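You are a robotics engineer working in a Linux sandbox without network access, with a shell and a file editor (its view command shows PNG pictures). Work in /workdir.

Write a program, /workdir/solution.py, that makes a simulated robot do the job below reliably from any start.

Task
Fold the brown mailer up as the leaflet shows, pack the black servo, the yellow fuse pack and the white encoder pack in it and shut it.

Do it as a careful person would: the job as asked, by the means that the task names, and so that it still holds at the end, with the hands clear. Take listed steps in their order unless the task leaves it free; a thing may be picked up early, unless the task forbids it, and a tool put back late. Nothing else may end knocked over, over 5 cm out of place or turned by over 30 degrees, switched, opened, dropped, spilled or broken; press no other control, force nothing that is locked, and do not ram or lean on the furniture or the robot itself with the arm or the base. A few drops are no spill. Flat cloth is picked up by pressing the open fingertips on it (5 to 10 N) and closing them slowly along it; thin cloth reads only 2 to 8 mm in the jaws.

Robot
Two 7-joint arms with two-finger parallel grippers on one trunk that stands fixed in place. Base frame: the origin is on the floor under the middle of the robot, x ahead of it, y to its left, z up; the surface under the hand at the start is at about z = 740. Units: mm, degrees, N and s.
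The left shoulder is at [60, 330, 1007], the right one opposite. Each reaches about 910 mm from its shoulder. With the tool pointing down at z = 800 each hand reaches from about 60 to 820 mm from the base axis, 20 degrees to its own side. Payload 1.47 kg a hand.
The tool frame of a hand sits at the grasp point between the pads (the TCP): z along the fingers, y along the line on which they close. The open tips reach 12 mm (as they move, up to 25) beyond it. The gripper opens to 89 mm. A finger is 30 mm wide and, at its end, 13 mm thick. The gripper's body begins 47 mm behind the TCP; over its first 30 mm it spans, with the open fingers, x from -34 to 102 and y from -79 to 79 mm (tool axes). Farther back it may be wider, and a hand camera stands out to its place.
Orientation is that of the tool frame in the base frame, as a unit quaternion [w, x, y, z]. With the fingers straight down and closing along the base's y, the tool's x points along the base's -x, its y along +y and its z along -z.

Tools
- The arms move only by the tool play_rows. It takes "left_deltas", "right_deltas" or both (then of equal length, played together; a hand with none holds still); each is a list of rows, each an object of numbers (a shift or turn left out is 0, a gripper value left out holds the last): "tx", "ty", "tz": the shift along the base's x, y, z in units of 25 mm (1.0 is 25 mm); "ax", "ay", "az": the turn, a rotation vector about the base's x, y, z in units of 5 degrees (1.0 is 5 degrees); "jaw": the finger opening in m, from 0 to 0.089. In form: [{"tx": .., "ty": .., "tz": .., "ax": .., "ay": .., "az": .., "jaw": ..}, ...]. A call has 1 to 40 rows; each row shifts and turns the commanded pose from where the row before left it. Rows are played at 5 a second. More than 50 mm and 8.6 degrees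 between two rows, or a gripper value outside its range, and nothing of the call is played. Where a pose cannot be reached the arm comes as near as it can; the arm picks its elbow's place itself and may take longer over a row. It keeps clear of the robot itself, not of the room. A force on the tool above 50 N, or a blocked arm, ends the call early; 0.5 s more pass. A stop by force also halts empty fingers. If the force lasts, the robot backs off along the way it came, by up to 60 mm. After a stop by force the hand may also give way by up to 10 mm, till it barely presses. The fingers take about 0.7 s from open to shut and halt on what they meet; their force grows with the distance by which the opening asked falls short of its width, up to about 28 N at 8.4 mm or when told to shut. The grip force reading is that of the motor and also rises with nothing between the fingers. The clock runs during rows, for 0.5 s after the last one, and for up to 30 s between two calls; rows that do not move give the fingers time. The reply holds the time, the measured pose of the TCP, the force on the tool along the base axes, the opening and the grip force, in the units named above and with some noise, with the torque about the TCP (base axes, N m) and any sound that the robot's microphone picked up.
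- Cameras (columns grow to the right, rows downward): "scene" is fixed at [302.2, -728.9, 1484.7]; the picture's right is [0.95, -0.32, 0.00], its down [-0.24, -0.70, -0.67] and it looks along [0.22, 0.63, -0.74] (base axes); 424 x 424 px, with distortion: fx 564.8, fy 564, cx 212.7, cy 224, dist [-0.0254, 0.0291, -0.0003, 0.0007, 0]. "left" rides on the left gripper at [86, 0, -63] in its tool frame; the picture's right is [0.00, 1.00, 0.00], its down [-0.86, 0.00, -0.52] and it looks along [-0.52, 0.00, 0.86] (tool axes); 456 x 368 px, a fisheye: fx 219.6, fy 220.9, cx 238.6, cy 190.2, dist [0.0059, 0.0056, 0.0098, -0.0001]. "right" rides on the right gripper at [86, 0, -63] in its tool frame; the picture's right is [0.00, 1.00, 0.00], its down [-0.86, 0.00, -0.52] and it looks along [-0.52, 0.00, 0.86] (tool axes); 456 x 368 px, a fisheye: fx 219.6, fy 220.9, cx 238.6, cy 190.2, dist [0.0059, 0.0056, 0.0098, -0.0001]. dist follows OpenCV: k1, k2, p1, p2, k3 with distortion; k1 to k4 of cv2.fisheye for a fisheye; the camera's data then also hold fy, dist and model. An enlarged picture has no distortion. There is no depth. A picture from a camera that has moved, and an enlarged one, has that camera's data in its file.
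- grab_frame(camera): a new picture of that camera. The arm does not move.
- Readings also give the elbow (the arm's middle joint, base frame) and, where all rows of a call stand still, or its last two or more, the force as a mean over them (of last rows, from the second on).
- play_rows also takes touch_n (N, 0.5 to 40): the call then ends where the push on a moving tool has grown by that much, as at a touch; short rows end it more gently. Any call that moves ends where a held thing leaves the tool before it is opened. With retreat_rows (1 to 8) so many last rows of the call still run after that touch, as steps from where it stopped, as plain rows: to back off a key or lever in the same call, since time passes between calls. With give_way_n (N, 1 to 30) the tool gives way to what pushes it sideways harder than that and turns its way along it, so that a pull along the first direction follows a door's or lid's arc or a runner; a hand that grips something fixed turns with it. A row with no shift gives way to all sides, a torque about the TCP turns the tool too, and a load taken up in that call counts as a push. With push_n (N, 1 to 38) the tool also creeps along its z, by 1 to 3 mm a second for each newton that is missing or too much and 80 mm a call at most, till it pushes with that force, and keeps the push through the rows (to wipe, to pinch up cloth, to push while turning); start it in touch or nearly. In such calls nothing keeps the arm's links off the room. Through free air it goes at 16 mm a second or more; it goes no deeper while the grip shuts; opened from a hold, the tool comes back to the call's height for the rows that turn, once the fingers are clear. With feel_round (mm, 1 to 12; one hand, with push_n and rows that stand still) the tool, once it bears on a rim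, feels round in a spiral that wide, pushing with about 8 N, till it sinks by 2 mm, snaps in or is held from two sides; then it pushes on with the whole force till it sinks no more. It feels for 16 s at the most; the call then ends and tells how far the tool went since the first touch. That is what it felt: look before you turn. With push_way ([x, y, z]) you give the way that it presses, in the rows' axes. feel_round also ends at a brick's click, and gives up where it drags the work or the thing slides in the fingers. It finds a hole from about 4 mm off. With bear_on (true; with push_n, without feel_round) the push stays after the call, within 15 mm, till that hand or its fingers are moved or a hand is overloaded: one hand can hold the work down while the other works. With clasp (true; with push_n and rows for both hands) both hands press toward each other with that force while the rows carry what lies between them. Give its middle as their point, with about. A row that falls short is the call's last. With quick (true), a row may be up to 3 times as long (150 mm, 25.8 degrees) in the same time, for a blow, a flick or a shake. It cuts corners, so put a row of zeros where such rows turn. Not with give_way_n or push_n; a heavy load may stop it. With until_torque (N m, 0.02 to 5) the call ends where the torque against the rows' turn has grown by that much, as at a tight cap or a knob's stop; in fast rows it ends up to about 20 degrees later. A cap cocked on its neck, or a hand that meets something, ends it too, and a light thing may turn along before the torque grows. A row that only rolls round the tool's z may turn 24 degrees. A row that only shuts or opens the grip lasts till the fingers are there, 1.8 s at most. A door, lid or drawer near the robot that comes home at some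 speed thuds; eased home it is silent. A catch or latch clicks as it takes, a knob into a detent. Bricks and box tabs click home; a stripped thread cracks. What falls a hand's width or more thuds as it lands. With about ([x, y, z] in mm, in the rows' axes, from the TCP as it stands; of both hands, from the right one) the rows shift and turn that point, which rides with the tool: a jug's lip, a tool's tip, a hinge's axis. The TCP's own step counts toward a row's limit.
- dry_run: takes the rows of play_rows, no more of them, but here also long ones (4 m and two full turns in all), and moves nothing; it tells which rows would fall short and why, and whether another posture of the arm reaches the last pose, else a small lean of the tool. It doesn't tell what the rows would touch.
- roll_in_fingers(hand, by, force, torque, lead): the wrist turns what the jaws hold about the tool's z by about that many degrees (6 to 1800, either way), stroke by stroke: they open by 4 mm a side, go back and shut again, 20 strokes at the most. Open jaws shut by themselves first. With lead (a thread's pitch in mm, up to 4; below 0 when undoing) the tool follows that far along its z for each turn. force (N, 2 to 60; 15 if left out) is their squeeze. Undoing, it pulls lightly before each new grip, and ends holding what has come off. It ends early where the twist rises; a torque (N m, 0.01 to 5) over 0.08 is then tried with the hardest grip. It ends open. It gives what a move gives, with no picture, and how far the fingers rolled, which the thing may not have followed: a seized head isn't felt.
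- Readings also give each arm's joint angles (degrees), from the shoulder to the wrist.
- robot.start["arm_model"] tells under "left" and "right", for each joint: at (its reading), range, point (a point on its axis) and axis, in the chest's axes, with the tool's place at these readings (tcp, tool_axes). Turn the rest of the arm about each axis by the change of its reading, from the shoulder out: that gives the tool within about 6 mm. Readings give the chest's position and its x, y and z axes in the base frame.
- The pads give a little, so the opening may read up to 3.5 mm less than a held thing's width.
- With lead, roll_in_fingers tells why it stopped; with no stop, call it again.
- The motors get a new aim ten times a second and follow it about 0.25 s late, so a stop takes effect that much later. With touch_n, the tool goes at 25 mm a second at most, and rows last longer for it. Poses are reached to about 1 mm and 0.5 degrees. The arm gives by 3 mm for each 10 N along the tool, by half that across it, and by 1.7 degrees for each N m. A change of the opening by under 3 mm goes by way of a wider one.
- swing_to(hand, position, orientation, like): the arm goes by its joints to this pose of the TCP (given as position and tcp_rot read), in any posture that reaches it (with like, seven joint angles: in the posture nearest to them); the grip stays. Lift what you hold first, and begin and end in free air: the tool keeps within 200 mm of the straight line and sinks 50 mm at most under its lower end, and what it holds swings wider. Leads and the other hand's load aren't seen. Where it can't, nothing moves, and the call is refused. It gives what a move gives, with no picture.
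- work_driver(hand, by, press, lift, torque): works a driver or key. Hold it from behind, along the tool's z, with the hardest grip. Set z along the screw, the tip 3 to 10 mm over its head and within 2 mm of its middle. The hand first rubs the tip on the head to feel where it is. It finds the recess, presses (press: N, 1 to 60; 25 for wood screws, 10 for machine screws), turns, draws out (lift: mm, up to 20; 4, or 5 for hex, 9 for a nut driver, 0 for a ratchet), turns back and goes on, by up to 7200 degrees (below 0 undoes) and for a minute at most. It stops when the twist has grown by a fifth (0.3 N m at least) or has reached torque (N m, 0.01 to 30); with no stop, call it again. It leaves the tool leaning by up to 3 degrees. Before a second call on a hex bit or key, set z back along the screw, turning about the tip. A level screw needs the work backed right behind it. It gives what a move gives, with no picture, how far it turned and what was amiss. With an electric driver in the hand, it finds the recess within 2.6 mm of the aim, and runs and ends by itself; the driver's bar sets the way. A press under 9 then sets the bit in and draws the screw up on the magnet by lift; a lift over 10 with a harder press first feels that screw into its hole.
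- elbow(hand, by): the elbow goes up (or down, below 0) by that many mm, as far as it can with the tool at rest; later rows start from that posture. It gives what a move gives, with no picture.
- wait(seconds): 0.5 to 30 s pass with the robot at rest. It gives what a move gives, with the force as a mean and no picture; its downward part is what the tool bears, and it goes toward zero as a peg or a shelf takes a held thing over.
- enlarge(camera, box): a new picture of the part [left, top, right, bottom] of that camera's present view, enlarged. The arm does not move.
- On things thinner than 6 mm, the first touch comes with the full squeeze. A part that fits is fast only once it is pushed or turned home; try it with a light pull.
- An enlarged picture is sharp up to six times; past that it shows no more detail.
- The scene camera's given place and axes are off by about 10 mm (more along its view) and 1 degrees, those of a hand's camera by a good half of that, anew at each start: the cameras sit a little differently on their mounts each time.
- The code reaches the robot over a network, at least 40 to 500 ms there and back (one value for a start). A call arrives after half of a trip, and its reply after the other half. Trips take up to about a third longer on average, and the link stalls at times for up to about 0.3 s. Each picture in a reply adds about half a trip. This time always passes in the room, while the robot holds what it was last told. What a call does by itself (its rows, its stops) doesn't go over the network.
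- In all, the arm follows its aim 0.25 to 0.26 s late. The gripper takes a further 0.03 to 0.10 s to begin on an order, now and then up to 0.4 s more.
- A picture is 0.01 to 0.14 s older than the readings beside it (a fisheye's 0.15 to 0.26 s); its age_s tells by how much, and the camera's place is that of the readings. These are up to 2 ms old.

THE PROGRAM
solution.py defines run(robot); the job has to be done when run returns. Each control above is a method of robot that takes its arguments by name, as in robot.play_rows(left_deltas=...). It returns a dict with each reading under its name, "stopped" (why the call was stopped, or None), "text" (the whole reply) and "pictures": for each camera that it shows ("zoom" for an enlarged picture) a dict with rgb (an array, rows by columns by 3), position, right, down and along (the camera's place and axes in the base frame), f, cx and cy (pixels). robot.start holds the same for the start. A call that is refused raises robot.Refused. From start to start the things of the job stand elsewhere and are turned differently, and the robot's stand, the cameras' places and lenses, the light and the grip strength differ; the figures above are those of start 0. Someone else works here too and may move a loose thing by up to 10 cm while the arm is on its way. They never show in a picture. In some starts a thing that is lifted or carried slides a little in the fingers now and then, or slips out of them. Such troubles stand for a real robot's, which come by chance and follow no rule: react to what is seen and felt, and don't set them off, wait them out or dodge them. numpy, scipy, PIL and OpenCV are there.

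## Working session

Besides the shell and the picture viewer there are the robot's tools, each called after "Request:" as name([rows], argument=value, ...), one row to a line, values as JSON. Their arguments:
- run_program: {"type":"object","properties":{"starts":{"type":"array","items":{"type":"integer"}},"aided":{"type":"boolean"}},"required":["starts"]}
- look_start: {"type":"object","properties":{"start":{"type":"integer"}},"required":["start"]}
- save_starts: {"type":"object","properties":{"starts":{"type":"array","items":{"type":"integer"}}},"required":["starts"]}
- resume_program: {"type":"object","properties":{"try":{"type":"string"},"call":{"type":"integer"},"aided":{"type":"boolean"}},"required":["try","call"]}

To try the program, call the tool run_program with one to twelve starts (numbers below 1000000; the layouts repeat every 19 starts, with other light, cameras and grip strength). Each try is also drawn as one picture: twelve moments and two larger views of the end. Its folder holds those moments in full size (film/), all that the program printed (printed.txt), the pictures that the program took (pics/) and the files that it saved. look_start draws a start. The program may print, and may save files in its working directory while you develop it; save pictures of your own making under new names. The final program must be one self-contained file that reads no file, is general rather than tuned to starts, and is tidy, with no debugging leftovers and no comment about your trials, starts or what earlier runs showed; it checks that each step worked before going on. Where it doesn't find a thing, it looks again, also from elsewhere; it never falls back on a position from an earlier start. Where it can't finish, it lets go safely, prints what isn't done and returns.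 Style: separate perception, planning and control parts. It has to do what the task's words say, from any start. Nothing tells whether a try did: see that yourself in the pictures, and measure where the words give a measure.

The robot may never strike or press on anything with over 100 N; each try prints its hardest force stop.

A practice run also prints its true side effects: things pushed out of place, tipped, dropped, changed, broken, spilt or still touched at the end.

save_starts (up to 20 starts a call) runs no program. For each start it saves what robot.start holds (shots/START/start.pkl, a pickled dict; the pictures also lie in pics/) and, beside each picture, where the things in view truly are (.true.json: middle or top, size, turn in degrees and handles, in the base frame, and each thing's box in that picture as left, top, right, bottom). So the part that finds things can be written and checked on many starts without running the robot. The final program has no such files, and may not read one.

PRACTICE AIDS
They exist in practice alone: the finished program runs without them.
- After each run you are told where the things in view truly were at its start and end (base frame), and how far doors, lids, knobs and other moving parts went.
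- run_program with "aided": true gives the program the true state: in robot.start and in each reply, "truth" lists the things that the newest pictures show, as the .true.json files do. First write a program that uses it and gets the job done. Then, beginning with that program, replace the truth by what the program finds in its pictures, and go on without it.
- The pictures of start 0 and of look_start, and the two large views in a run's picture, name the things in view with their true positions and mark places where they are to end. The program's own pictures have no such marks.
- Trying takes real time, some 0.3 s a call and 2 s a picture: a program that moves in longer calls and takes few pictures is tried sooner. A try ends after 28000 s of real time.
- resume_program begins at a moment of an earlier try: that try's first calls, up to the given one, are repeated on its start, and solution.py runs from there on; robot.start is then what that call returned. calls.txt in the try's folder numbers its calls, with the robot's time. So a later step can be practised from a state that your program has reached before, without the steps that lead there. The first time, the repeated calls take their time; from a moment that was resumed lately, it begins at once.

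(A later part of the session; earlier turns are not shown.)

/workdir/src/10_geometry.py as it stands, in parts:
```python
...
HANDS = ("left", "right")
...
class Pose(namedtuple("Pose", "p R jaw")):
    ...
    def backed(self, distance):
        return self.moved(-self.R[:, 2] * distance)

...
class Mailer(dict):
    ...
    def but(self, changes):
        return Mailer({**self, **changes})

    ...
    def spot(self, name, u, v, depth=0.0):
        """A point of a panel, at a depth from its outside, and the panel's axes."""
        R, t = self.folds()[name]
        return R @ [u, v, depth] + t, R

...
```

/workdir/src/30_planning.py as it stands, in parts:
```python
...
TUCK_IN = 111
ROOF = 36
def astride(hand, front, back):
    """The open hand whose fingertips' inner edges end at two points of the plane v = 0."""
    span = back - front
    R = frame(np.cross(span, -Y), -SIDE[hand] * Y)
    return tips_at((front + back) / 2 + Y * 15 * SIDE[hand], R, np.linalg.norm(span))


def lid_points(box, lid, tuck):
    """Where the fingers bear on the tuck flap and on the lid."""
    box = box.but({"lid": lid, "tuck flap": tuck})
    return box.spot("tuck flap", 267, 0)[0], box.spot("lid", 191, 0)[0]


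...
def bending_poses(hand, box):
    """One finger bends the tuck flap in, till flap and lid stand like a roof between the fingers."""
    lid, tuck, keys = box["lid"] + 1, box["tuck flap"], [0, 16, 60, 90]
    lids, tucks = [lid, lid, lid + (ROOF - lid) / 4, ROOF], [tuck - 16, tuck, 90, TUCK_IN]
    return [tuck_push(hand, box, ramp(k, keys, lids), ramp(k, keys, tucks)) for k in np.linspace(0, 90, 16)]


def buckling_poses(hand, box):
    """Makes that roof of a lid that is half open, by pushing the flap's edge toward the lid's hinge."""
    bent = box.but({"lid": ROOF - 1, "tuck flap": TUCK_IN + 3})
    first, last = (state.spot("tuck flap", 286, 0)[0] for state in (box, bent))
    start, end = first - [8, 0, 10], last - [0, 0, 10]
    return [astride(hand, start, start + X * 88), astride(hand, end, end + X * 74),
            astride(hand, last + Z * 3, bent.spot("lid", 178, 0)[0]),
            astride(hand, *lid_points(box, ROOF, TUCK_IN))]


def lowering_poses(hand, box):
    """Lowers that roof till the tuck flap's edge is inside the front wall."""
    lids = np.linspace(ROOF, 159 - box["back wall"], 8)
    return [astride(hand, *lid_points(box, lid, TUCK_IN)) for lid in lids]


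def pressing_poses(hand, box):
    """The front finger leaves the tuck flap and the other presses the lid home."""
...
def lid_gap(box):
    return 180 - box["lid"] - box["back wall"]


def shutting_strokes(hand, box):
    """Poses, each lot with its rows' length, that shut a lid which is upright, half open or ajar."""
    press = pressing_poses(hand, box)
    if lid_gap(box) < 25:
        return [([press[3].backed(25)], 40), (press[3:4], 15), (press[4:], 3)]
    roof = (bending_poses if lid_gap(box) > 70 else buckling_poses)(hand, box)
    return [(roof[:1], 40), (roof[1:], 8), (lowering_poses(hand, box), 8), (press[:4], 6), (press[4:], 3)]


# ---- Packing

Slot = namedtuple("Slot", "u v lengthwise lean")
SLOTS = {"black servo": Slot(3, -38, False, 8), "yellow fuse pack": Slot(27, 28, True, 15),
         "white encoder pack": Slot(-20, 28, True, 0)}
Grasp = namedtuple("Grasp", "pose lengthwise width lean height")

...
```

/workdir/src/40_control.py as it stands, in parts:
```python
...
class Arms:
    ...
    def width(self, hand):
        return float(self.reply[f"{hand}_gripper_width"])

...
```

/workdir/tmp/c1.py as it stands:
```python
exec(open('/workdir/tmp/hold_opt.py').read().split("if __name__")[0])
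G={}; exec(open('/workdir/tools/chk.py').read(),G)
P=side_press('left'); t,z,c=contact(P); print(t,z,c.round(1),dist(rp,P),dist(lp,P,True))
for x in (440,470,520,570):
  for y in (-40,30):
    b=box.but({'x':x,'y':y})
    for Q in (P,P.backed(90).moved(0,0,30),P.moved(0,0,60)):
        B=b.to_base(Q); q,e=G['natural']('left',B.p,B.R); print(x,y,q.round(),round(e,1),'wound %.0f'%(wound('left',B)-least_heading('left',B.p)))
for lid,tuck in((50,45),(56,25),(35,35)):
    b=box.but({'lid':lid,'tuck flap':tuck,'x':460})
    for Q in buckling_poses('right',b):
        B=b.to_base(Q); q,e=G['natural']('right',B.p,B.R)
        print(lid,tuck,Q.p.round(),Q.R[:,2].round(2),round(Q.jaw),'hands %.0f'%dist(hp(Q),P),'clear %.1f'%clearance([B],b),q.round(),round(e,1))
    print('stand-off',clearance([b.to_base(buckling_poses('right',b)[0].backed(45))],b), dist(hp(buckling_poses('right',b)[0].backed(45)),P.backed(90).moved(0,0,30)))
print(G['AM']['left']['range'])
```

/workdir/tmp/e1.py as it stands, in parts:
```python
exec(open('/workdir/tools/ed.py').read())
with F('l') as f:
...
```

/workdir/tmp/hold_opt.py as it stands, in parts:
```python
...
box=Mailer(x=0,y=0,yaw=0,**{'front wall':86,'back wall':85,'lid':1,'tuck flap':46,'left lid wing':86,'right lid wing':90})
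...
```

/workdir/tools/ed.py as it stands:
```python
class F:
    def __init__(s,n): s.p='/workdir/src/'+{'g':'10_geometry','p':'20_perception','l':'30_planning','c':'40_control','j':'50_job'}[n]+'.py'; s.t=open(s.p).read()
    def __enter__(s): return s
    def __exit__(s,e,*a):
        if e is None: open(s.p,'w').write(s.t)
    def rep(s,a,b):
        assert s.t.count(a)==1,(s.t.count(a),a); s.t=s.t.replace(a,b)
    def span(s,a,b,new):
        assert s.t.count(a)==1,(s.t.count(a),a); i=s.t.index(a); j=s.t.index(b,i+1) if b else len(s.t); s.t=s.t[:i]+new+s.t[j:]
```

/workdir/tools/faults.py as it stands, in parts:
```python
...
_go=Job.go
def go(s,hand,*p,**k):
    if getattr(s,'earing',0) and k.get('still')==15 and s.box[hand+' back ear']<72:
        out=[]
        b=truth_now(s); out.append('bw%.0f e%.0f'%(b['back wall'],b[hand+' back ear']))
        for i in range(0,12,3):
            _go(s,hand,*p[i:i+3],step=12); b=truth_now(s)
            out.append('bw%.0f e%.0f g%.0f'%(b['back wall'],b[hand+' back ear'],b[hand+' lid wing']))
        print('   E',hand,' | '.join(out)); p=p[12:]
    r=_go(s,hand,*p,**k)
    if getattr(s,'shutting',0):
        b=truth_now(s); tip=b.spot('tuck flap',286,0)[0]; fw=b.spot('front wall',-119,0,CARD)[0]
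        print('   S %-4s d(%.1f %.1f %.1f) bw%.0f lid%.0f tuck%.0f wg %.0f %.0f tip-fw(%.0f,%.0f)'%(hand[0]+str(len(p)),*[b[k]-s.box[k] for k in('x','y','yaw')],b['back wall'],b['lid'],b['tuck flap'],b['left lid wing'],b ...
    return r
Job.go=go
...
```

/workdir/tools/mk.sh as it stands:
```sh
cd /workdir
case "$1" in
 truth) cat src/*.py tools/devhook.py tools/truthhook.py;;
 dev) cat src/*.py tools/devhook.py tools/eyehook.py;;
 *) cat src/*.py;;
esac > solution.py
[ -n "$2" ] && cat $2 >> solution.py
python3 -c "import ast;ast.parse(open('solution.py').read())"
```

View /workdir/tmp/a.png

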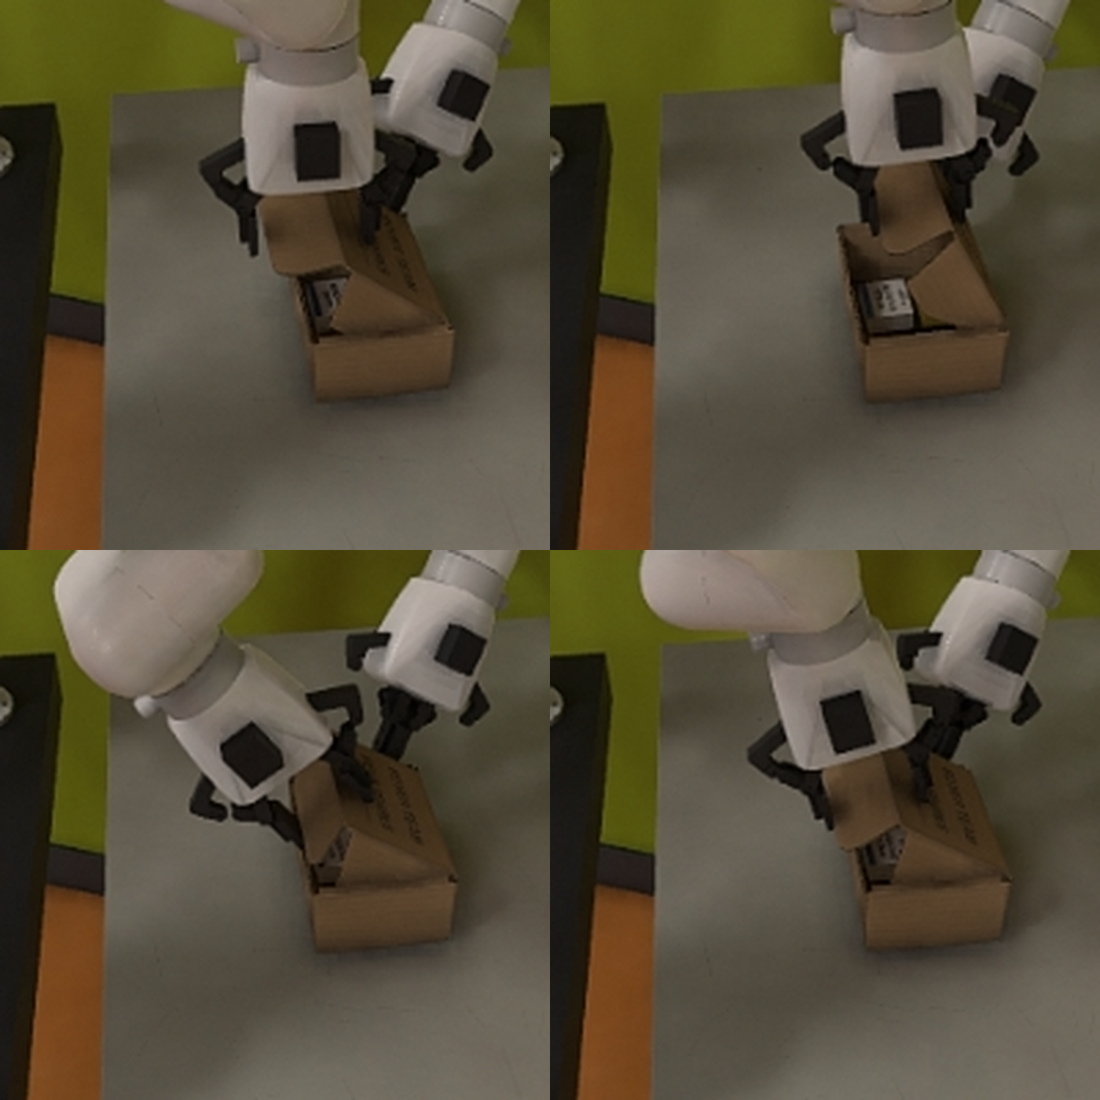

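```bash
cd /workdir; cat > tmp/e2.py <<'E'
exec(open('/workdir/tools/ed.py').read())
s=open('/workdir/src/30_planning.py').read()
a=s.index('def buckling_poses'); b=s.index('def lowering_poses')
s=s[:a]+'''def buckling_poses(hand, box, leant):
    """Makes that roof of a lid that is half open, by pushing the flap's edge toward the lid's hinge."""
    def below_edge(state):
        return state.spot("tuck flap", 286, 0)[0] - Z * 8

    bent = leant.but({"lid": ROOF, "tuck flap": 130})
    start, middle = below_edge(box) - X * 8, below_edge(leant.but({"lid": 39, "tuck flap": 100}))
    return [astride(hand, start, start + [87, 0, 11]), astride(hand, middle, middle + [87, 0, 6]),
            astride(hand, below_edge(bent), bent.spot("lid", 164, 0)[0] + X * 2),
            astride(hand, *lid_points(leant, ROOF, TUCK_IN))]


'''+s[b:]
a=s.index('def shutting_strokes'); b=s.index('# ---- Packing')
s=s[:a]+'''def shutting_strokes(hand, box):
    """Poses, each lot with its rows' length, that shut a lid which is ajar, upright or half open."""
    if lid_gap(box) < 25:
        press = pressing_poses(hand, box)
        return [([press[3].backed(25)], 40), (press[3:4], 15), (press[4:], 3)]
    if lid_gap(box) > 70:
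        leant, roof = box, bending_poses(hand, box)
    else:
        leant = box.but({"back wall": 84})
        roof = buckling_poses(hand, box, leant)
    lower, press = lowering_poses(hand, leant), pressing_poses(hand, leant)
    return [(roof[:1], 40), (roof[1:], 8), (lower, 8), (press[:4], 6), (press[4:], 3)]


'''+s[b:]
open('/workdir/src/30_planning.py','w').write(s)
s=open('/workdir/tools/faults.py').read()
s=s.replace("    r=_go(s,hand,*p,**k)\n    if getattr(s,'shutting',0):","    if getattr(s,'shutting',0) and len(p)==3 and k.get('step')==8:\n        go(s,hand,p[0],**k); go(s,hand,p[1],**k); p=p[2:]\n    r=_go(s,hand,*p,**k)\n    if getattr(s,'shutting',0):")
s=s.replace("for h in HANDS])\n    return r","for h in HANDS],s.arms.width('right'))\n    return r")
s+="\nJob.ATTEMPTS=3\n"
open('/workdir/tools/faults.py','w').write(s)
E
python3 tmp/e2.py; sed -i "s/buckling_poses('right',b)/buckling_poses('right',b,b.but({'back wall':84}))/g; s/'x':460/'x':460,'back wall':91/" tmp/c1.py; python3 tmp/c1.py | tail -16 | cut -c1-90; sh tools/mk.sh dev tools/faults.py
```

```text
50 45 [-54. -15. 139.] [ 0.1  0.  -1. ] 88 hands 59 clear 8.9 [ 148.  -15. -102.  129.  -2
50 45 [  3. -15. 126.] [ 0.1  0.  -1. ] 87 hands 26 clear 11.0 [ 172.  -19. -131.  118.  -
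50 45 [ 13. -15. 122.] [ 0.1  0.  -1. ] 57 hands 24 clear 0.9 [ 174.  -20. -133.  118.  -2
50 45 [  7. -15. 152.] [-0.1  0.  -1. ] 45 hands 38 clear 6.9 [ 177.  -21. -136.  109.  -1
stand-off 40.45983977113362 112.10018155526235
56 25 [-60. -15. 144.] [ 0.1  0.  -1. ] 88 hands 66 clear 8.6 [144. -14. -97. 130. -27.  4
56 25 [  3. -15. 126.] [ 0.1  0.  -1. ] 87 hands 26 clear 3.6 [ 172.  -19. -131.  118.  -2
56 25 [ 13. -15. 122.] [ 0.1  0.  -1. ] 57 hands 24 clear 8.5 [ 174.  -20. -133.  118.  -2
56 25 [  7. -15. 152.] [-0.1  0.  -1. ] 45 hands 38 clear 15.1 [ 177.  -21. -136.  109.  -
stand-off 40.3392055422116 116.93804326841268
35 35 [-29. -15. 183.] [ 0.1  0.  -1. ] 88 hands 70 clear 8.3 [144. -14. -98. 122. -24.  5
35 35 [  3. -15. 126.] [ 0.1  0.  -1. ] 87 hands 26 clear 0.0 [ 172.  -19. -131.  118.  -2
35 35 [ 13. -15. 122.] [ 0.1  0.  -1. ] 57 hands 24 clear 0.0 [ 174.  -20. -133.  118.  -2
35 35 [  7. -15. 152.] [-0.1  0.  -1. ] 45 hands 38 clear 5.9 [ 177.  -21. -136.  109.  -1
stand-off 40.193764827923786 92.09614707685725
[[-175.0, 175.0], [-116.0, 118.0], [-175.0, 175.0], [-3.0, 181.0], [-175.0, 175.0], [-95.0
```

Request:
run_program(starts=[47,48,49,50,51], aided=true)

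```text
start 47: the program ran to its end; ended at 821 s after 424 calls; force stops 0; side effects: none; picture: runs/063_start47/film.png
truly, at the start (base frame, mm): brown mailer middle [539.0, -54.0, 741.0], turned -90.0 degrees; black servo middle [510.0, 264.0, 750.0], turned 41.0 degrees; brown mailer inside top [543.0, -54.0, 743.0], turned -90.0 degrees; yellow fuse pack middle [620.0, 228.0, 748.0], turned 67.0 degrees; white encoder pack middle [613.0, -462.0, 749.0], turned -114.0 degrees; brown mailer left front ear middle [452.0, 56.0, 741.0], turned to -0.0 degrees (shut 90.0, open 0.0); brown mailer left inner wall middle [538.0, 135.0, 741.0], turned to 0.0 degrees (shut 90.0, open 0.0); brown mailer left wall top middle [538.0, 101.0, 741.0], turned to 0.0 degrees (shut 90.0, open 0.0); brown mailer left outer wall middle [538.0, 66.0, 741.0], turned to -0.0 degrees (shut 90.0, open 0.0); brown mailer right front ear middle [453.0, -164.0, 741.0], turned to -0.0 degrees (shut 90.0, open 0.0); brown mailer front wall middle [451.0, -54.0, 741.0], turned to 0.0 degrees (shut 90.0, open 0.0); brown mailer left back ear middle [625.0, 57.0, 741.0], turned to 0.0 degrees (shut 90.0, open 0.0); brown mailer right wall top middle [539.0, -209.0, 741.0], turned to 0.0 degrees (shut 90.0, open 0.0); brown mailer right inner wall middle [540.0, -243.0, 741.0], turned to 0.0 degrees (shut 90.0, open 0.0); brown mailer right outer wall middle [539.0, -174.0, 741.0], turned to -0.0 degrees (shut 90.0, open 0.0); brown mailer back wall middle [627.0, -53.0, 741.0], turned to -0.0 degrees (shut 90.0, open 0.0)
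truly, at the end (base frame, mm): brown mailer middle [482.0, -39.0, 741.0], turned -87.0 degrees; brown mailer left wall top middle [477.0, 46.0, 805.0], turned to 86.9 degrees (shut 90.0, open 0.0); brown mailer right wall top middle [487.0, -124.0, 805.0], turned to 85.9 degrees (shut 90.0, open 0.0); brown mailer left front ear middle [443.0, 44.0, 774.0], turned to 89.5 degrees (shut 90.0, open 0.0); brown mailer right front ear middle [454.0, -126.0, 774.0], turned to 89.5 degrees (shut 90.0, open 0.0); brown mailer left lid wing middle [479.0, 36.0, 784.0], turned to 94.5 degrees (shut 90.0, open 0.0); brown mailer right lid wing middle [488.0, -116.0, 784.0], turned to 90.4 degrees (shut 90.0, open 0.0); brown mailer left outer wall middle [477.0, 49.0, 773.0], turned to 89.5 degrees (shut 90.0, open 0.0); brown mailer left inner wall middle [477.0, 42.0, 774.0], turned to 92.4 degrees (shut 90.0, open 0.0); brown mailer right outer wall middle [488.0, -127.0, 773.0], turned to 89.5 degrees (shut 90.0, open 0.0); brown mailer right inner wall middle [487.0, -120.0, 774.0], turned to 93.4 degrees (shut 90.0, open 0.0); brown mailer lid middle [485.0, -39.0, 807.0], turned to 88.4 degrees (shut 90.0, open 0.0); brown mailer tuck flap middle [429.0, -42.0, 781.0], turned to 90.0 degrees (shut 90.0, open 0.0); brown mailer front wall middle [423.0, -43.0, 773.0], turned to 85.3 degrees (shut 90.0, open 0.0); brown mailer back wall middle [539.0, -36.0, 773.0], turned to 89.1 degrees (shut 90.0, open 0.0)
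truly, parts that move: brown mailer left front ear turns from 90 (shut) to 0 (open) degrees: -0 at the start, -24.7 to 166.4 on the way, 89.5 at the end; brown mailer left inner wall turns from 90 (shut) to 0 (open) degrees: 0 at the start, 0 to 109.7 on the way, 92.4 at the end; brown mailer left wall top turns from 90 (shut) to 0 (open) degrees: 0 at the start, -0.2 to 98.5 on the way, 86.9 at the end; brown mailer left outer wall turns from 90 (shut) to 0 (open) degrees: -0 at the start, -0 to 90.6 on the way, 89.5 at the end; brown mailer right front ear turns from 90 (shut) to 0 (open) degrees: -0 at the start, -24.7 to 159.7 on the way, 89.5 at the end; brown mailer front wall turns from 90 (shut) to 0 (open) degrees: 0 at the start, 0 to 145.4 on the way, 85.3 at the end; brown mailer left back ear turns from 90 (shut) to 0 (open) degrees: 0 at the start, -1.2 to 166.9 on the way, 90 at the end; brown mailer right wall top turns from 90 (shut) to 0 (open) degrees: 0 at the start, 0 to 98.1 on the way, 85.9 at the end
The trial failure of the lid
The attempt to shut the lid didn't take.
The mailer is folded, packed and shut.

start 48: the program ran to its end; ended at 960 s after 522 calls; force stops 1, the hardest at 51 N; side effects: none; picture: runs/063_start48/film.png
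truly, at the start (base frame, mm): brown mailer middle [439.0, -20.0, 741.0], turned -123.0 degrees; black servo middle [621.0, 246.0, 750.0], turned -92.0 degrees; brown mailer inside top [442.0, -22.0, 743.0], turned -123.0 degrees; yellow fuse pack middle [558.0, 401.0, 748.0], turned -103.0 degrees; white encoder pack middle [457.0, -241.0, 749.0], turned -17.0 degrees; brown mailer right back ear middle [451.0, -159.0, 741.0], turned to 0.0 degrees (shut 90.0, open 0.0); brown mailer right outer wall middle [373.0, -120.0, 741.0], turned to -0.0 degrees (shut 90.0, open 0.0); brown mailer right wall top middle [354.0, -149.0, 741.0], turned to 0.0 degrees (shut 90.0, open 0.0); brown mailer back wall middle [513.0, -68.0, 741.0], turned to -0.0 degrees (shut 90.0, open 0.0); brown mailer right lid wing middle [531.0, -199.0, 741.0], turned to 0.0 degrees (shut 90.0, open 0.0); brown mailer right inner wall middle [336.0, -178.0, 741.0], turned to 0.0 degrees (shut 90.0, open 0.0); brown mailer left inner wall middle [542.0, 139.0, 741.0], turned to 0.0 degrees (shut 90.0, open 0.0); brown mailer lid middle [585.0, -115.0, 741.0], turned to -0.0 degrees (shut 90.0, open 0.0); brown mailer right front ear middle [306.0, -65.0, 741.0], turned to -0.0 degrees (shut 90.0, open 0.0); brown mailer left front ear middle [426.0, 120.0, 741.0], turned to -0.0 degrees (shut 90.0, open 0.0); brown mailer left wall top middle [523.0, 110.0, 741.0], turned to 0.0 degrees (shut 90.0, open 0.0)
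truly, at the end (base frame, mm): brown mailer middle [415.0, -17.0, 741.0], turned -92.0 degrees; brown mailer right wall top middle [412.0, -102.0, 805.0], turned to 83.9 degrees (shut 90.0, open 0.0); brown mailer left wall top middle [418.0, 68.0, 805.0], turned to 81.7 degrees (shut 90.0, open 0.0); brown mailer right front ear middle [377.0, -101.0, 774.0], turned to 89.8 degrees (shut 90.0, open 0.0); brown mailer left front ear middle [383.0, 69.0, 774.0], turned to 89.7 degrees (shut 90.0, open 0.0); brown mailer right lid wing middle [412.0, -94.0, 783.0], turned to 90.6 degrees (shut 90.0, open 0.0); brown mailer left lid wing middle [417.0, 59.0, 783.0], turned to 92.9 degrees (shut 90.0, open 0.0); brown mailer right outer wall middle [412.0, -105.0, 773.0], turned to 89.6 degrees (shut 90.0, open 0.0); brown mailer right inner wall middle [412.0, -98.0, 774.0], turned to 95.4 degrees (shut 90.0, open 0.0); brown mailer left outer wall middle [418.0, 72.0, 773.0], turned to 89.6 degrees (shut 90.0, open 0.0); brown mailer left inner wall middle [418.0, 64.0, 774.0], turned to 97.6 degrees (shut 90.0, open 0.0); brown mailer lid middle [415.0, -17.0, 806.0], turned to 87.1 degrees (shut 90.0, open 0.0); brown mailer tuck flap middle [361.0, -15.0, 780.0], turned to 91.4 degrees (shut 90.0, open 0.0); brown mailer front wall middle [355.0, -15.0, 772.0], turned to 83.4 degrees (shut 90.0, open 0.0); brown mailer back wall middle [471.0, -19.0, 773.0], turned to 91.0 degrees (shut 90.0, open 0.0)
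truly, parts that move: brown mailer right back ear turns from 90 (shut) to 0 (open) degrees: 0 at the start, 0 to 162 on the way, 89.4 at the end; brown mailer right outer wall turns from 90 (shut) to 0 (open) degrees: -0 at the start, -0.1 to 90.5 on the way, 89.6 at the end; brown mailer right wall top turns from 90 (shut) to 0 (open) degrees: 0 at the start, 0 to 97.9 on the way, 83.9 at the end; brown mailer back wall turns from 90 (shut) to 0 (open) degrees: -0 at the start, -0 to 91.2 on the way, 91 at the end; brown mailer right lid wing turns from 90 (shut) to 0 (open) degrees: 0 at the start, 0 to 163.7 on the way, 90.6 at the end; brown mailer right inner wall turns from 90 (shut) to 0 (open) degrees: 0 at the start, 0 to 109.2 on the way, 95.4 at the end; brown mailer left inner wall turns from 90 (shut) to 0 (open) degrees: 0 at the start, -0.4 to 108.7 on the way, 97.6 at the end; brown mailer lid turns from 90 (shut) to 0 (open) degrees: -0 at the start, -11.5 to 87.1 on the way, 87.1 at the end
The trial failure of the lid
The attempt to shut the lid didn't take.
Setback while trying to shut the lid: stopped in row 9 (right hand): the force on the tool passed its limit at 51 N (the readings are from after the stop); the commanded 
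The mailer is folded, packed and shut.

start 49: the program ran to its end; ended at 937 s after 501 calls; force stops 0; side effects: none; picture: runs/063_start49/film.png
truly, at the start (base frame, mm): brown mailer middle [412.0, -31.0, 741.0], turned -97.0 degrees; black servo middle [370.0, 215.0, 750.0], turned 97.0 degrees; brown mailer inside top [416.0, -32.0, 743.0], turned -97.0 degrees; yellow fuse pack middle [469.0, 246.0, 748.0], turned 25.0 degrees; white encoder pack middle [479.0, -317.0, 749.0], turned 18.0 degrees; brown mailer left inner wall middle [436.0, 156.0, 741.0], turned to 0.0 degrees (shut 90.0, open 0.0); brown mailer left wall top middle [432.0, 122.0, 741.0], turned to 0.0 degrees (shut 90.0, open 0.0); brown mailer left back ear middle [512.0, 67.0, 741.0], turned to 0.0 degrees (shut 90.0, open 0.0); brown mailer left outer wall middle [427.0, 88.0, 741.0], turned to -0.0 degrees (shut 90.0, open 0.0); brown mailer left lid wing middle [598.0, 46.0, 741.0], turned to 0.0 degrees (shut 90.0, open 0.0); brown mailer left front ear middle [340.0, 89.0, 741.0], turned to -0.0 degrees (shut 90.0, open 0.0); brown mailer right wall top middle [392.0, -185.0, 741.0], turned to 0.0 degrees (shut 90.0, open 0.0); brown mailer right outer wall middle [396.0, -150.0, 741.0], turned to -0.0 degrees (shut 90.0, open 0.0); brown mailer right inner wall middle [388.0, -219.0, 741.0], turned to 0.0 degrees (shut 90.0, open 0.0); brown mailer right back ear middle [484.0, -151.0, 741.0], turned to 0.0 degrees (shut 90.0, open 0.0); brown mailer right front ear middle [312.0, -129.0, 741.0], turned to -0.0 degrees (shut 90.0, open 0.0)
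truly, at the end (base frame, mm): brown mailer middle [467.0, -23.0, 741.0], turned -91.0 degrees; black servo middle [464.0, -62.0, 753.0], turned -2.0 degrees; yellow fuse pack middle [497.0, 6.0, 751.0], turned 90.0 degrees; brown mailer left wall top middle [469.0, 62.0, 805.0], turned to 84.7 degrees (shut 90.0, open 0.0); brown mailer right wall top middle [466.0, -109.0, 805.0], turned to 83.0 degrees (shut 90.0, open 0.0); brown mailer left lid wing middle [470.0, 52.0, 803.0], turned to 93.8 degrees (shut 90.0, open 0.0); brown mailer right lid wing middle [468.0, -100.0, 803.0], turned to 90.4 degrees (shut 90.0, open 0.0); brown mailer tuck flap middle [419.0, -23.0, 817.0], turned to 94.2 degrees (shut 90.0, open 0.0); brown mailer lid middle [478.0, -24.0, 824.0], turned to 73.6 degrees (shut 90.0, open 0.0); brown mailer left front ear middle [435.0, 62.0, 773.0], turned to 89.5 degrees (shut 90.0, open 0.0); brown mailer right front ear middle [432.0, -108.0, 773.0], turned to 89.5 degrees (shut 90.0, open 0.0); brown mailer left outer wall middle [469.0, 65.0, 773.0], turned to 89.5 degrees (shut 90.0, open 0.0); brown mailer right outer wall middle [466.0, -112.0, 773.0], turned to 89.6 degrees (shut 90.0, open 0.0); brown mailer left inner wall middle [469.0, 58.0, 774.0], turned to 94.6 degrees (shut 90.0, open 0.0); brown mailer right inner wall middle [466.0, -105.0, 774.0], turned to 96.3 degrees (shut 90.0, open 0.0); brown mailer front wall middle [409.0, -23.0, 773.0], turned to 85.8 degrees (shut 90.0, open 0.0)
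truly, parts that move: brown mailer left inner wall turns from 90 (shut) to 0 (open) degrees: 0 at the start, -0.3 to 108.9 on the way, 94.6 at the end; brown mailer left wall top turns from 90 (shut) to 0 (open) degrees: 0 at the start, -0.3 to 98.6 on the way, 84.7 at the end; brown mailer left back ear turns from 90 (shut) to 0 (open) degrees: 0 at the start, -0.9 to 164.1 on the way, 89.5 at the end; brown mailer left outer wall turns from 90 (shut) to 0 (open) degrees: -0 at the start, -0.1 to 90.6 on the way, 89.5 at the end; brown mailer left lid wing turns from 90 (shut) to 0 (open) degrees: 0 at the start, 0 to 165.8 on the way, 93.8 at the end; brown mailer left front ear turns from 90 (shut) to 0 (open) degrees: -0 at the start, -24.7 to 165 on the way, 89.5 at the end; brown mailer right wall top turns from 90 (shut) to 0 (open) degrees: 0 at the start, 0 to 97.8 on the way, 83 at the end; brown mailer right outer wall turns from 90 (shut) to 0 (open) degrees: -0 at the start, -0.1 to 90.5 on the way, 89.6 at the end
The trial failure of the lid
The attempt to shut the lid didn't take.
The attempt to shut the lid didn't take.
The attempt to shut the lid didn't take.
Stopped: couldn't shut the lid. Not done: shut the lid

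start 50: the program ran to its end; ended at 1034 s after 462 calls; force stops 0; side effects: none; picture: runs/063_start50/film.png
truly, at the start (base frame, mm): brown mailer middle [560.0, -87.0, 741.0], turned -64.0 degrees; black servo middle [602.0, 128.0, 750.0], turned -3.0 degrees; brown mailer inside top [564.0, -86.0, 743.0], turned -64.0 degrees; yellow fuse pack middle [512.0, 193.0, 748.0], turned 55.0 degrees; white encoder pack middle [553.0, -337.0, 749.0], turned 104.0 degrees; brown mailer front wall middle [481.0, -125.0, 741.0], turned to 0.0 degrees (shut 90.0, open 0.0); brown mailer right front ear middle [530.0, -224.0, 741.0], turned to -0.0 degrees (shut 90.0, open 0.0); brown mailer left inner wall middle [478.0, 83.0, 741.0], turned to 0.0 degrees (shut 90.0, open 0.0); brown mailer left wall top middle [493.0, 52.0, 741.0], turned to 0.0 degrees (shut 90.0, open 0.0); brown mailer left front ear middle [434.0, -26.0, 741.0], turned to -0.0 degrees (shut 90.0, open 0.0); brown mailer left outer wall middle [508.0, 21.0, 741.0], turned to -0.0 degrees (shut 90.0, open 0.0); brown mailer right outer wall middle [612.0, -195.0, 741.0], turned to -0.0 degrees (shut 90.0, open 0.0); brown mailer right wall top middle [627.0, -227.0, 741.0], turned to 0.0 degrees (shut 90.0, open 0.0); brown mailer left back ear middle [590.0, 49.0, 741.0], turned to 0.0 degrees (shut 90.0, open 0.0); brown mailer right inner wall middle [642.0, -258.0, 741.0], turned to 0.0 degrees (shut 90.0, open 0.0); brown mailer left lid wing middle [674.0, 79.0, 741.0], turned to 0.0 degrees (shut 90.0, open 0.0)
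truly, at the end (base frame, mm): brown mailer middle [476.0, -8.0, 741.0], turned -89.0 degrees; brown mailer left wall top middle [475.0, 77.0, 805.0], turned to 85.0 degrees (shut 90.0, open 0.0); brown mailer right wall top middle [477.0, -94.0, 805.0], turned to 82.5 degrees (shut 90.0, open 0.0); brown mailer right front ear middle [444.0, -94.0, 773.0], turned to 89.5 degrees (shut 90.0, open 0.0); brown mailer left front ear middle [441.0, 76.0, 773.0], turned to 89.5 degrees (shut 90.0, open 0.0); brown mailer left lid wing middle [479.0, 67.0, 783.0], turned to 93.2 degrees (shut 90.0, open 0.0); brown mailer right lid wing middle [481.0, -85.0, 783.0], turned to 91.4 degrees (shut 90.0, open 0.0); brown mailer left outer wall middle [475.0, 80.0, 773.0], turned to 89.5 degrees (shut 90.0, open 0.0); brown mailer right outer wall middle [477.0, -97.0, 773.0], turned to 89.6 degrees (shut 90.0, open 0.0); brown mailer left inner wall middle [475.0, 73.0, 774.0], turned to 94.3 degrees (shut 90.0, open 0.0); brown mailer right inner wall middle [477.0, -90.0, 774.0], turned to 96.7 degrees (shut 90.0, open 0.0); brown mailer lid middle [481.0, -8.0, 807.0], turned to 91.2 degrees (shut 90.0, open 0.0); brown mailer tuck flap middle [424.0, -9.0, 781.0], turned to 87.1 degrees (shut 90.0, open 0.0); brown mailer front wall middle [417.0, -9.0, 773.0], turned to 85.7 degrees (shut 90.0, open 0.0); brown mailer back wall middle [534.0, -8.0, 773.0], turned to 86.5 degrees (shut 90.0, open 0.0)
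truly, parts that move: brown mailer front wall turns from 90 (shut) to 0 (open) degrees: 0 at the start, 0 to 147 on the way, 85.7 at the end; brown mailer right front ear turns from 90 (shut) to 0 (open) degrees: -0 at the start, -27.9 to 166.9 on the way, 89.5 at the end; brown mailer left inner wall turns from 90 (shut) to 0 (open) degrees: 0 at the start, 0 to 109 on the way, 94.3 at the end; brown mailer left wall top turns from 90 (shut) to 0 (open) degrees: 0 at the start, -0.2 to 98.8 on the way, 85 at the end; brown mailer left front ear turns from 90 (shut) to 0 (open) degrees: -0 at the start, -27.9 to 164.8 on the way, 89.5 at the end; brown mailer left outer wall turns from 90 (shut) to 0 (open) degrees: -0 at the start, -0.1 to 90.5 on the way, 89.5 at the end; brown mailer right outer wall turns from 90 (shut) to 0 (open) degrees: -0 at the start, -0 to 90.5 on the way, 89.6 at the end; brown mailer right wall top turns from 90 (shut) to 0 (open) degrees: 0 at the start, 0 to 98.3 on the way, 82.5 at the end
The trial failure of the lid
The attempt to shut the lid didn't take.
The mailer is folded, packed and shut.

start 51: the program ran to its end; ended at 918 s after 474 calls; force stops 0; side effects: none; picture: runs/063_start51/film.png
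truly, at the start (base frame, mm): brown mailer middle [391.0, 11.0, 741.0], turned -100.0 degrees; black servo middle [578.0, 263.0, 750.0], turned -94.0 degrees; brown mailer inside top [395.0, 10.0, 743.0], turned -100.0 degrees; yellow fuse pack middle [431.0, 362.0, 748.0], turned 58.0 degrees; white encoder pack middle [469.0, -353.0, 749.0], turned 88.0 degrees; brown mailer right back ear middle [457.0, -113.0, 741.0], turned to 0.0 degrees (shut 90.0, open 0.0); brown mailer right outer wall middle [370.0, -107.0, 741.0], turned to -0.0 degrees (shut 90.0, open 0.0); brown mailer right wall top middle [363.0, -141.0, 741.0], turned to 0.0 degrees (shut 90.0, open 0.0); brown mailer right lid wing middle [545.0, -119.0, 741.0], turned to 0.0 degrees (shut 90.0, open 0.0); brown mailer back wall middle [478.0, -5.0, 741.0], turned to -0.0 degrees (shut 90.0, open 0.0); brown mailer right inner wall middle [357.0, -175.0, 741.0], turned to 0.0 degrees (shut 90.0, open 0.0); brown mailer lid middle [563.0, -20.0, 741.0], turned to -0.0 degrees (shut 90.0, open 0.0); brown mailer right front ear middle [286.0, -82.0, 741.0], turned to -0.0 degrees (shut 90.0, open 0.0); brown mailer left inner wall middle [425.0, 197.0, 741.0], turned to 0.0 degrees (shut 90.0, open 0.0); brown mailer left wall top middle [419.0, 163.0, 741.0], turned to 0.0 degrees (shut 90.0, open 0.0); brown mailer front wall middle [305.0, 27.0, 741.0], turned to 0.0 degrees (shut 90.0, open 0.0)
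truly, at the end (base frame, mm): brown mailer middle [463.0, -31.0, 741.0], turned -90.0 degrees; black servo middle [462.0, -71.0, 753.0], turned 175.0 degrees; yellow fuse pack middle [485.0, -1.0, 751.0], turned -90.0 degrees; white encoder pack middle [444.0, 1.0, 752.0], turned -90.0 degrees; brown mailer right wall top middle [463.0, -116.0, 805.0], turned to 84.7 degrees (shut 90.0, open 0.0); brown mailer right lid wing middle [462.0, -108.0, 805.0], turned to 89.2 degrees (shut 90.0, open 0.0); brown mailer left wall top middle [462.0, 55.0, 805.0], turned to 83.7 degrees (shut 90.0, open 0.0); brown mailer left lid wing middle [461.0, 45.0, 805.0], turned to 94.6 degrees (shut 90.0, open 0.0); brown mailer tuck flap middle [413.0, -31.0, 821.0], turned to 97.5 degrees (shut 90.0, open 0.0); brown mailer lid middle [471.0, -31.0, 826.0], turned to 68.3 degrees (shut 90.0, open 0.0); brown mailer right front ear middle [430.0, -116.0, 774.0], turned to 89.5 degrees (shut 90.0, open 0.0); brown mailer left front ear middle [429.0, 54.0, 774.0], turned to 89.5 degrees (shut 90.0, open 0.0); brown mailer right outer wall middle [463.0, -119.0, 773.0], turned to 89.6 degrees (shut 90.0, open 0.0); brown mailer right inner wall middle [463.0, -112.0, 774.0], turned to 94.6 degrees (shut 90.0, open 0.0); brown mailer left outer wall middle [462.0, 58.0, 773.0], turned to 89.6 degrees (shut 90.0, open 0.0); brown mailer left inner wall middle [462.0, 51.0, 774.0], turned to 95.6 degrees (shut 90.0, open 0.0)
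truly, parts that move: brown mailer right back ear turns from 90 (shut) to 0 (open) degrees: 0 at the start, 0 to 163 on the way, 89.5 at the end; brown mailer right outer wall turns from 90 (shut) to 0 (open) degrees: -0 at the start, -0.1 to 90.5 on the way, 89.6 at the end; brown mailer right wall top turns from 90 (shut) to 0 (open) degrees: 0 at the start, 0 to 98.7 on the way, 84.7 at the end; brown mailer right lid wing turns from 90 (shut) to 0 (open) degrees: 0 at the start, 0 to 165.8 on the way, 89.2 at the end; brown mailer back wall turns from 90 (shut) to 0 (open) degrees: -0 at the start, -0 to 91.2 on the way, 88.2 at the end; brown mailer right inner wall turns from 90 (shut) to 0 (open) degrees: 0 at the start, -0.1 to 109.8 on the way, 94.6 at the end; brown mailer lid turns from 90 (shut) to 0 (open) degrees: -0 at the start, -0.5 to 90 on the way, 68.3 at the end; brown mailer right front ear turns from 90 (shut) to 0 (open) degrees: -0 at the start, -27.9 to 162.7 on the way, 89.5 at the end
The trial failure of the lid
The attempt to shut the lid didn't take.
The attempt to shut the lid didn't take.
The attempt to shut the lid didn't take.
Stopped: couldn't shut the lid. Not done: shut the lid
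```

```bash
cd /workdir; for s in 47 48 49 51 50; do echo "=== $s"; sed -n "/## shut/,\$p" runs/063_start$s/log.txt | grep -v swing | sed 's/Lfe=.*Riw=9.//' | sed -n '/didn.t take/,$p' | cut -c1-150 | head -$([ $s = 47 -o $s = 50 ] && echo 13 || echo 26); done
```

```text
=== 47
The attempt to shut the lid didn't take.
  v50 t751 ag0.97 (481.5,-36.0,2.2)  tuck=45 lid=51 | err [-0.3 -1.1  0.2] 
  v51 t767 ag0.95 (481.9,-35.0,1.9)  tuck=46 lid=51 | err [-0.1 -0.1 -0.1] 
   S l1   d(0.1 0.1 0.1) bw91 lid50 tuck46 wg 95 94 tip-fw(-29,63) [[-2, 0, 0], [-1, 0, 0]] 88.9
   S r1   d(0.0 0.1 0.1) bw91 lid50 tuck46 wg 95 94 tip-fw(-29,63) [[-1, 0, 14], [0, 0, 0]] 88.9
   S r1   d(3.0 -1.6 2.1) bw90 lid30 tuck94 wg 95 94 tip-fw(12,64) [[0, 0, 13], [-2, -1, 1]] 88.9
   S r1   d(2.4 -1.3 1.6) bw88 lid24 tuck121 wg 95 94 tip-fw(42,59) [[0, 0, 13], [1, 0, 4]] 58.5
   ! t787 ['stopped in row 4 (right hand): the held thing left the tool; the commanded pose is now the measured one'] 
   S r1   d(-0.4 -3.5 1.3) bw89 lid27 tuck116 wg 95 94 tip-fw(31,55) [[0, -1, 12], [-1, -1, 1]] 46.0
   S r8   d(1.3 -4.5 2.0) bw89 lid68 tuck116 wg 94 94 tip-fw(16,-14) [[0, -1, 12], [-2, -1, 1]] 46.3
   S r4   d(0.9 -4.2 1.8) bw89 lid67 tuck98 wg 94 94 tip-fw(-0,-9) [[0, -1, 12], [2, 0, 2]] 65.4
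   S r3   d(0.6 -4.2 1.6) bw89 lid88 tuck90 wg 94 94 tip-fw(3,-52) [[0, -1, 12], [1, 0, 2]] 59.2
  v52 t821 ag0.97 (482.4,-40.2,3.8)  tuck=85 lid=85 | err [-0.  -1.2  0.4] tuck-5
=== 48
The attempt to shut the lid didn't take.
  v58 t828 ag0.98 (463.5,-17.6,-0.8)  tuck=45 lid=51 | err [-1.3 -0.3 -0.3] Rlidg+4
  v59 t844 ag0.93 (464.4,-17.1,-1.1)  tuck=48 lid=50 | err [-0.4  0.2 -0.7] Rlidg+4
   S l1   d(0.4 -0.2 0.7) bw91 lid50 tuck47 wg 93 91 tip-fw(-29,62) [[0, 0, 0], [1, -1, -1]] 88.6
   S r1   d(0.5 -0.2 0.6) bw91 lid50 tuck47 wg 93 91 tip-fw(-29,62) [[0, 1, 13], [0, 0, 0]] 88.6
   S r1   d(1.4 -0.8 1.1) bw84 lid36 tuck63 wg 93 91 tip-fw(10,94) [[-1, 1, 13], [-1, 0, 0]] 89.1
   S r1   d(0.6 -0.4 0.6) bw86 lid18 tuck93 wg 93 91 tip-fw(36,90) [[-1, 1, 13], [4, -1, 9]] 60.8
   S r1   d(-34.0 -0.9 -0.7) bw91 lid-12 tuck103 wg 93 91 tip-fw(76,107) [[0, 0, 0], [0, 0, -2]] 51.3
   S r8   d(-41.4 1.8 -1.3) bw91 lid45 tuck103 wg 93 91 tip-fw(4,28) [[0, 0, 0], [-1, -3, 15]] 51.3
   S r4   d(-37.7 1.6 0.2) bw91 lid20 tuck93 wg 93 91 tip-fw(21,81) [[0, 0, 0], [3, -2, 15]] 68.0
   ! t870 ['stopped in row 9 (right hand): the force on the tool passed its limit at 51 N (the readings are from after the stop); the commanded pose i
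Setback while trying to shut the lid: stopped in row 9 (right hand): the force on the tool passed its limit at 51 N (the readings are from after the s
   ! t873 ['stopped in row 3 (right hand): the held thing left the tool; the commanded pose is now the measured one'] 
  v60 t890 ag0.66 (431.5,-14.9,-1.1)  tuck=50 lid=11 | err [12.4  0.2  0.3] Rlidg+4 tuck-9 lid+4
  v61 t910 ag0.87 (418.9,-14.8,-2.1)  tuck=59 lid=7 | err [-0.   0.2 -0.6] Rlidg+4
   S l1   d(-0.0 -0.3 0.7) bw91 lid6 tuck58 wg 93 91 tip-fw(48,134) [[1, 0, 0], [0, 0, 0]] 62.3
   S r1   d(-0.1 -0.3 0.5) bw91 lid6 tuck58 wg 93 91 tip-fw(48,134) [[0, 0, 13], [0, 0, 0]] 62.3
   S r15  d(0.9 -0.6 0.9) bw91 lid44 tuck105 wg 93 91 tip-fw(6,28) [[1, -1, 12], [-4, -2, 4]] 48.5
   S r8   d(4.4 -2.1 2.9) bw91 lid71 tuck101 wg 93 91 tip-fw(0,-23) [[1, 0, 13], [-3, -1, 2]] 45.8
   S r4   d(-4.5 -2.8 1.0) bw91 lid70 tuck99 wg 93 91 tip-fw(1,-19) [[-3, -1, 13], [0, 0, 0]] 57.1
   S r3   d(-4.3 -2.5 0.6) bw91 lid87 tuck92 wg 93 91 tip-fw(5,-53) [[-5, 1, 14], [1, 0, 2]] 50.9
  v62 t960 ag0.98 (414.5,-16.6,-2.1)  tuck=87 lid=83 | err [-0.8  0.4 -0.2] Rlidg+4 tuck-5 lid-4
   Q l 0:22 -27:37 -5:16 84:149 -2:29 45:88 -161:108 r -135:27 -30:43 -5:142 82:159 -74:5 -7:76 -161:22
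The mailer is folded, packed and shut.
=== 49
The attempt to shut the lid didn't take.
  v57 t808 ag0.97 (468.5,-19.6,-0.5)  tuck=45 lid=51 | err [-0.9 -0.7  0. ] Rlidg+5
  v58 t824 ag0.89 (469.4,-19.0,-0.6)  tuck=47 lid=51 | err [ 0.  -0.2 -0.1] Rlidg+5
   S l1   d(-0.0 0.2 0.1) bw91 lid50 tuck46 wg 94 90 tip-fw(-29,63) [[0, 1, 0], [0, -1, 0]] 88.8
   S r1   d(-0.1 0.2 0.1) bw91 lid50 tuck46 wg 94 90 tip-fw(-29,63) [[-2, 1, 13], [0, 0, 0]] 88.8
   S r1   d(0.9 -0.1 0.6) bw84 lid38 tuck94 wg 94 90 tip-fw(15,59) [[0, 1, 13], [-2, -1, 1]] 88.8
   S r1   d(0.9 -0.2 0.4) bw84 lid34 tuck123 wg 94 90 tip-fw(42,49) [[-1, 1, 13], [-1, 1, 3]] 58.2
   ! t840 ['stopped in row 4 (right hand): the held thing left the tool; the commanded pose is now the measured one'] 
   S r1   d(-3.9 -2.8 -0.6) bw85 lid32 tuck116 wg 94 90 tip-fw(35,53) [[-1, 0, 12], [-1, -1, 0]] 45.2
   S r8   d(-1.8 -5.0 0.5) bw85 lid72 tuck113 wg 94 90 tip-fw(18,-15) [[-1, -1, 13], [0, 0, 1]] 46.1
   S r4   d(-1.9 -4.6 0.3) bw86 lid71 tuck95 wg 94 90 tip-fw(-0,-10) [[-1, -1, 14], [1, 0, 2]] 64.7
   S r3   d(-2.1 -4.6 0.1) bw86 lid92 tuck87 wg 94 90 tip-fw(2,-51) [[-1, -1, 13], [1, 0, 2]] 59.6
  v59 t873 ag0.96 (467.2,-23.9,-0.5)  tuck=88 lid=67 | err [ 0.  -0.5  0.1] Rlidg+5 tuck-6
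The attempt to shut the lid didn't take.
  v60 t875 ag0.92 (466.9,-24.2,-0.6)  tuck=45 lid=68 | err [-0.4 -0.8  0.1] Rlidg+5 tuck-50
  v61 t890 ag0.85 (467.8,-23.7,-0.5)  tuck=51 lid=119 | err [ 0.5 -0.2  0.1] Rlidg+5 tuck-44 lid+51
   S l1   d(-0.5 0.2 -0.1) bw86 lid68 tuck95 wg 94 90 tip-fw(-1,-4) [[0, 1, 0], [0, -1, -1]] 88.9
   S r1   d(-0.4 0.2 -0.3) bw86 lid68 tuck95 wg 94 90 tip-fw(-1,-4) [[-1, 0, 13], [0, 0, 0]] 63.6
   S r1   d(-0.3 0.2 -0.3) bw85 lid73 tuck94 wg 94 90 tip-fw(-0,-13) [[0, 0, 12], [0, 0, 2]] 64.2
   S r3   d(-0.2 0.3 -0.4) bw85 lid92 tuck86 wg 94 90 tip-fw(3,-52) [[0, 0, 12], [0, 0, 2]] 57.8
  v62 t931 ag0.98 (467.1,-23.8,-0.7)  tuck=88 lid=74 | err [-0.4 -0.4  0.2] Rlidg+5 tuck-6
The attempt to shut the lid didn't take.
   Q l 0:20 -27:36 -4:15 88:141 -2:28 45:89 -161:109 r -131:27 -27:42 -10:139 81:158 -74:3 -7:76 -161:19
Stopped: couldn't shut the lid. Not done: shut the lid
=== 51
The attempt to shut the lid didn't take.
  v50 t764 ag0.97 (467.4,-19.2,1.2)  tuck=46 lid=52 | err [ 0.3  0.3 -0.1] Rlidg+6 tuck-4
  v51 t780 ag0.98 (467.8,-18.7,1.1)  tuck=51 lid=50 | err [ 0.7  0.8 -0.2] Rlidg+6
   S l1   d(-0.7 -0.7 0.3) bw91 lid50 tuck50 wg 95 95 tip-fw(-29,59) [[0, 0, -1], [-1, 0, 0]] 88.8
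   S r1   d(-0.6 -1.0 0.1) bw91 lid50 tuck50 wg 95 95 tip-fw(-29,59) [[0, 0, 13], [0, 0, 0]] 88.8
   S r1   d(3.3 -3.1 2.5) bw89 lid31 tuck93 wg 95 95 tip-fw(12,66) [[0, 0, 12], [-2, -1, 0]] 88.8
   S r1   d(0.4 -2.1 0.9) bw86 lid23 tuck119 wg 95 95 tip-fw(43,62) [[-1, 0, 14], [0, 0, 4]] 59.0
   ! t800 ['stopped in row 6 (right hand): the held thing left the tool; the commanded pose is now the measured one'] 
   S r1   d(-5.9 -4.5 -0.7) bw90 lid27 tuck133 wg 95 95 tip-fw(43,45) [[-1, 0, 12], [-1, -1, 1]] 45.3
   S r8   d(-8.3 -5.1 -2.6) bw90 lid72 tuck130 wg 95 95 tip-fw(29,-19) [[0, -2, 12], [0, -1, 1]] 45.8
   S r4   d(-8.3 -8.2 -2.9) bw90 lid63 tuck92 wg 95 95 tip-fw(-8,-1) [[0, 0, 0], [0, 0, 1]] 65.5
   S r3   d(-7.9 -8.9 -1.2) bw90 lid83 tuck58 wg 95 95 tip-fw(-32,-30) [[0, 0, 0], [-1, -3, 7]] 59.4
   ! t818 ['stopped in row 3 (right hand): the held thing left the tool; the commanded pose is now the measured one'] 
  v52 t836 ag0.93 (463.0,-28.6,0.1)  tuck=88 lid=55 | err [0.7 0.4 0.1] Rlidg+6 bw-4 tuck+18 lid+5
The attempt to shut the lid didn't take.
  v53 t839 ag0.94 (462.8,-28.4,0.0)  tuck=45 lid=51 | err [0.5 0.6 0.1] Rlidg+6 tuck-25
  v54 t855 ag0.98 (463.4,-28.2,-0.2)  tuck=70 lid=50 | err [ 1.   0.8 -0.2] Rlidg+6
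   S l1   d(-0.9 -0.7 0.3) bw90 lid50 tuck70 wg 95 95 tip-fw(-21,42) [[-1, 0, 1], [-1, 0, 1]] 88.8
   S r1   d(-0.6 -0.7 0.1) bw90 lid52 tuck70 wg 95 95 tip-fw(-23,38) [[0, 1, 13], [0, 0, 0]] 88.8
   S r1   d(-0.4 -0.7 0.2) bw90 lid31 tuck105 wg 95 95 tip-fw(17,54) [[1, 0, 12], [-1, 0, 0]] 88.8
   S r1   d(0.2 -1.4 0.5) bw88 lid30 tuck131 wg 95 95 tip-fw(42,43) [[1, 1, 13], [-1, 0, 1]] 57.5
   S r1   d(-1.2 -1.9 0.2) bw88 lid29 tuck113 wg 95 95 tip-fw(28,56) [[0, -1, 12], [-2, 1, 1]] 45.6
   S r8   d(0.1 -2.5 1.0) bw88 lid69 tuck114 wg 95 95 tip-fw(15,-14) [[0, 0, 14], [0, 1, 1]] 46.0
   S r4   d(-0.3 -2.4 0.8) bw88 lid69 tuck98 wg 95 95 tip-fw(-0,-11) [[0, 0, 14], [1, -1, 2]] 65.2
   S r3   d(-0.4 -2.4 0.7) bw88 lid90 tuck88 wg 95 95 tip-fw(3,-53) [[0, 0, 14], [0, 0, 2]] 58.4
  v55 t911 ag0.97 (463.5,-30.2,0.3)  tuck=88 lid=68 | err [ 0.8  0.5 -0. ] Rlidg+6 tuck-9
=== 50
The attempt to shut the lid didn't take.
  v56 t950 ag0.98 (475.1,-4.6,0.3)  tuck=45 lid=54 | err [-1.4 -0.5  0.1] 
  v57 t969 ag0.92 (476.4,-4.2,0.3)  tuck=48 lid=51 | err [-0.1 -0.  -0.1] 
   S l1   d(0.1 0.0 0.1) bw90 lid52 tuck47 wg 93 91 tip-fw(-27,62) [[-1, 0, -1], [0, 0, 0]] 88.7
   S r1   d(0.5 0.2 -0.2) bw90 lid52 tuck47 wg 93 91 tip-fw(-27,62) [[-1, 0, 13], [0, 0, 0]] 88.7
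   S r1   d(2.9 -1.5 1.5) bw88 lid34 tuck95 wg 93 91 tip-fw(11,60) [[0, 0, 13], [-2, -1, 1]] 88.7
   S r1   d(2.4 -1.1 1.2) bw84 lid32 tuck121 wg 93 91 tip-fw(40,52) [[0, 0, 12], [0, -1, 5]] 59.5
   ! t993 ['stopped in row 5 (right hand): the held thing left the tool; the commanded pose is now the measured one'] 
   S r1   d(-0.3 -3.8 1.5) bw86 lid33 tuck113 wg 93 91 tip-fw(28,51) [[-1, 0, 12], [-1, -1, 1]] 45.8
   S r8   d(0.8 -5.0 1.5) bw86 lid72 tuck112 wg 93 91 tip-fw(16,-16) [[-1, -2, 13], [-1, -1, 0]] 45.8
   S r4   d(-0.1 -4.5 0.7) bw86 lid70 tuck96 wg 93 91 tip-fw(-0,-10) [[-1, -1, 13], [1, -1, 2]] 65.1
   S r3   d(-0.5 -4.4 0.5) bw86 lid91 tuck87 wg 93 91 tip-fw(3,-52) [[0, -2, 14], [1, -1, 1]] 59.0
  v58 t1032 ag0.98 (475.2,-8.5,0.9)  tuck=88 lid=87 | err [-0.9 -0.   0.2] lid-4
```

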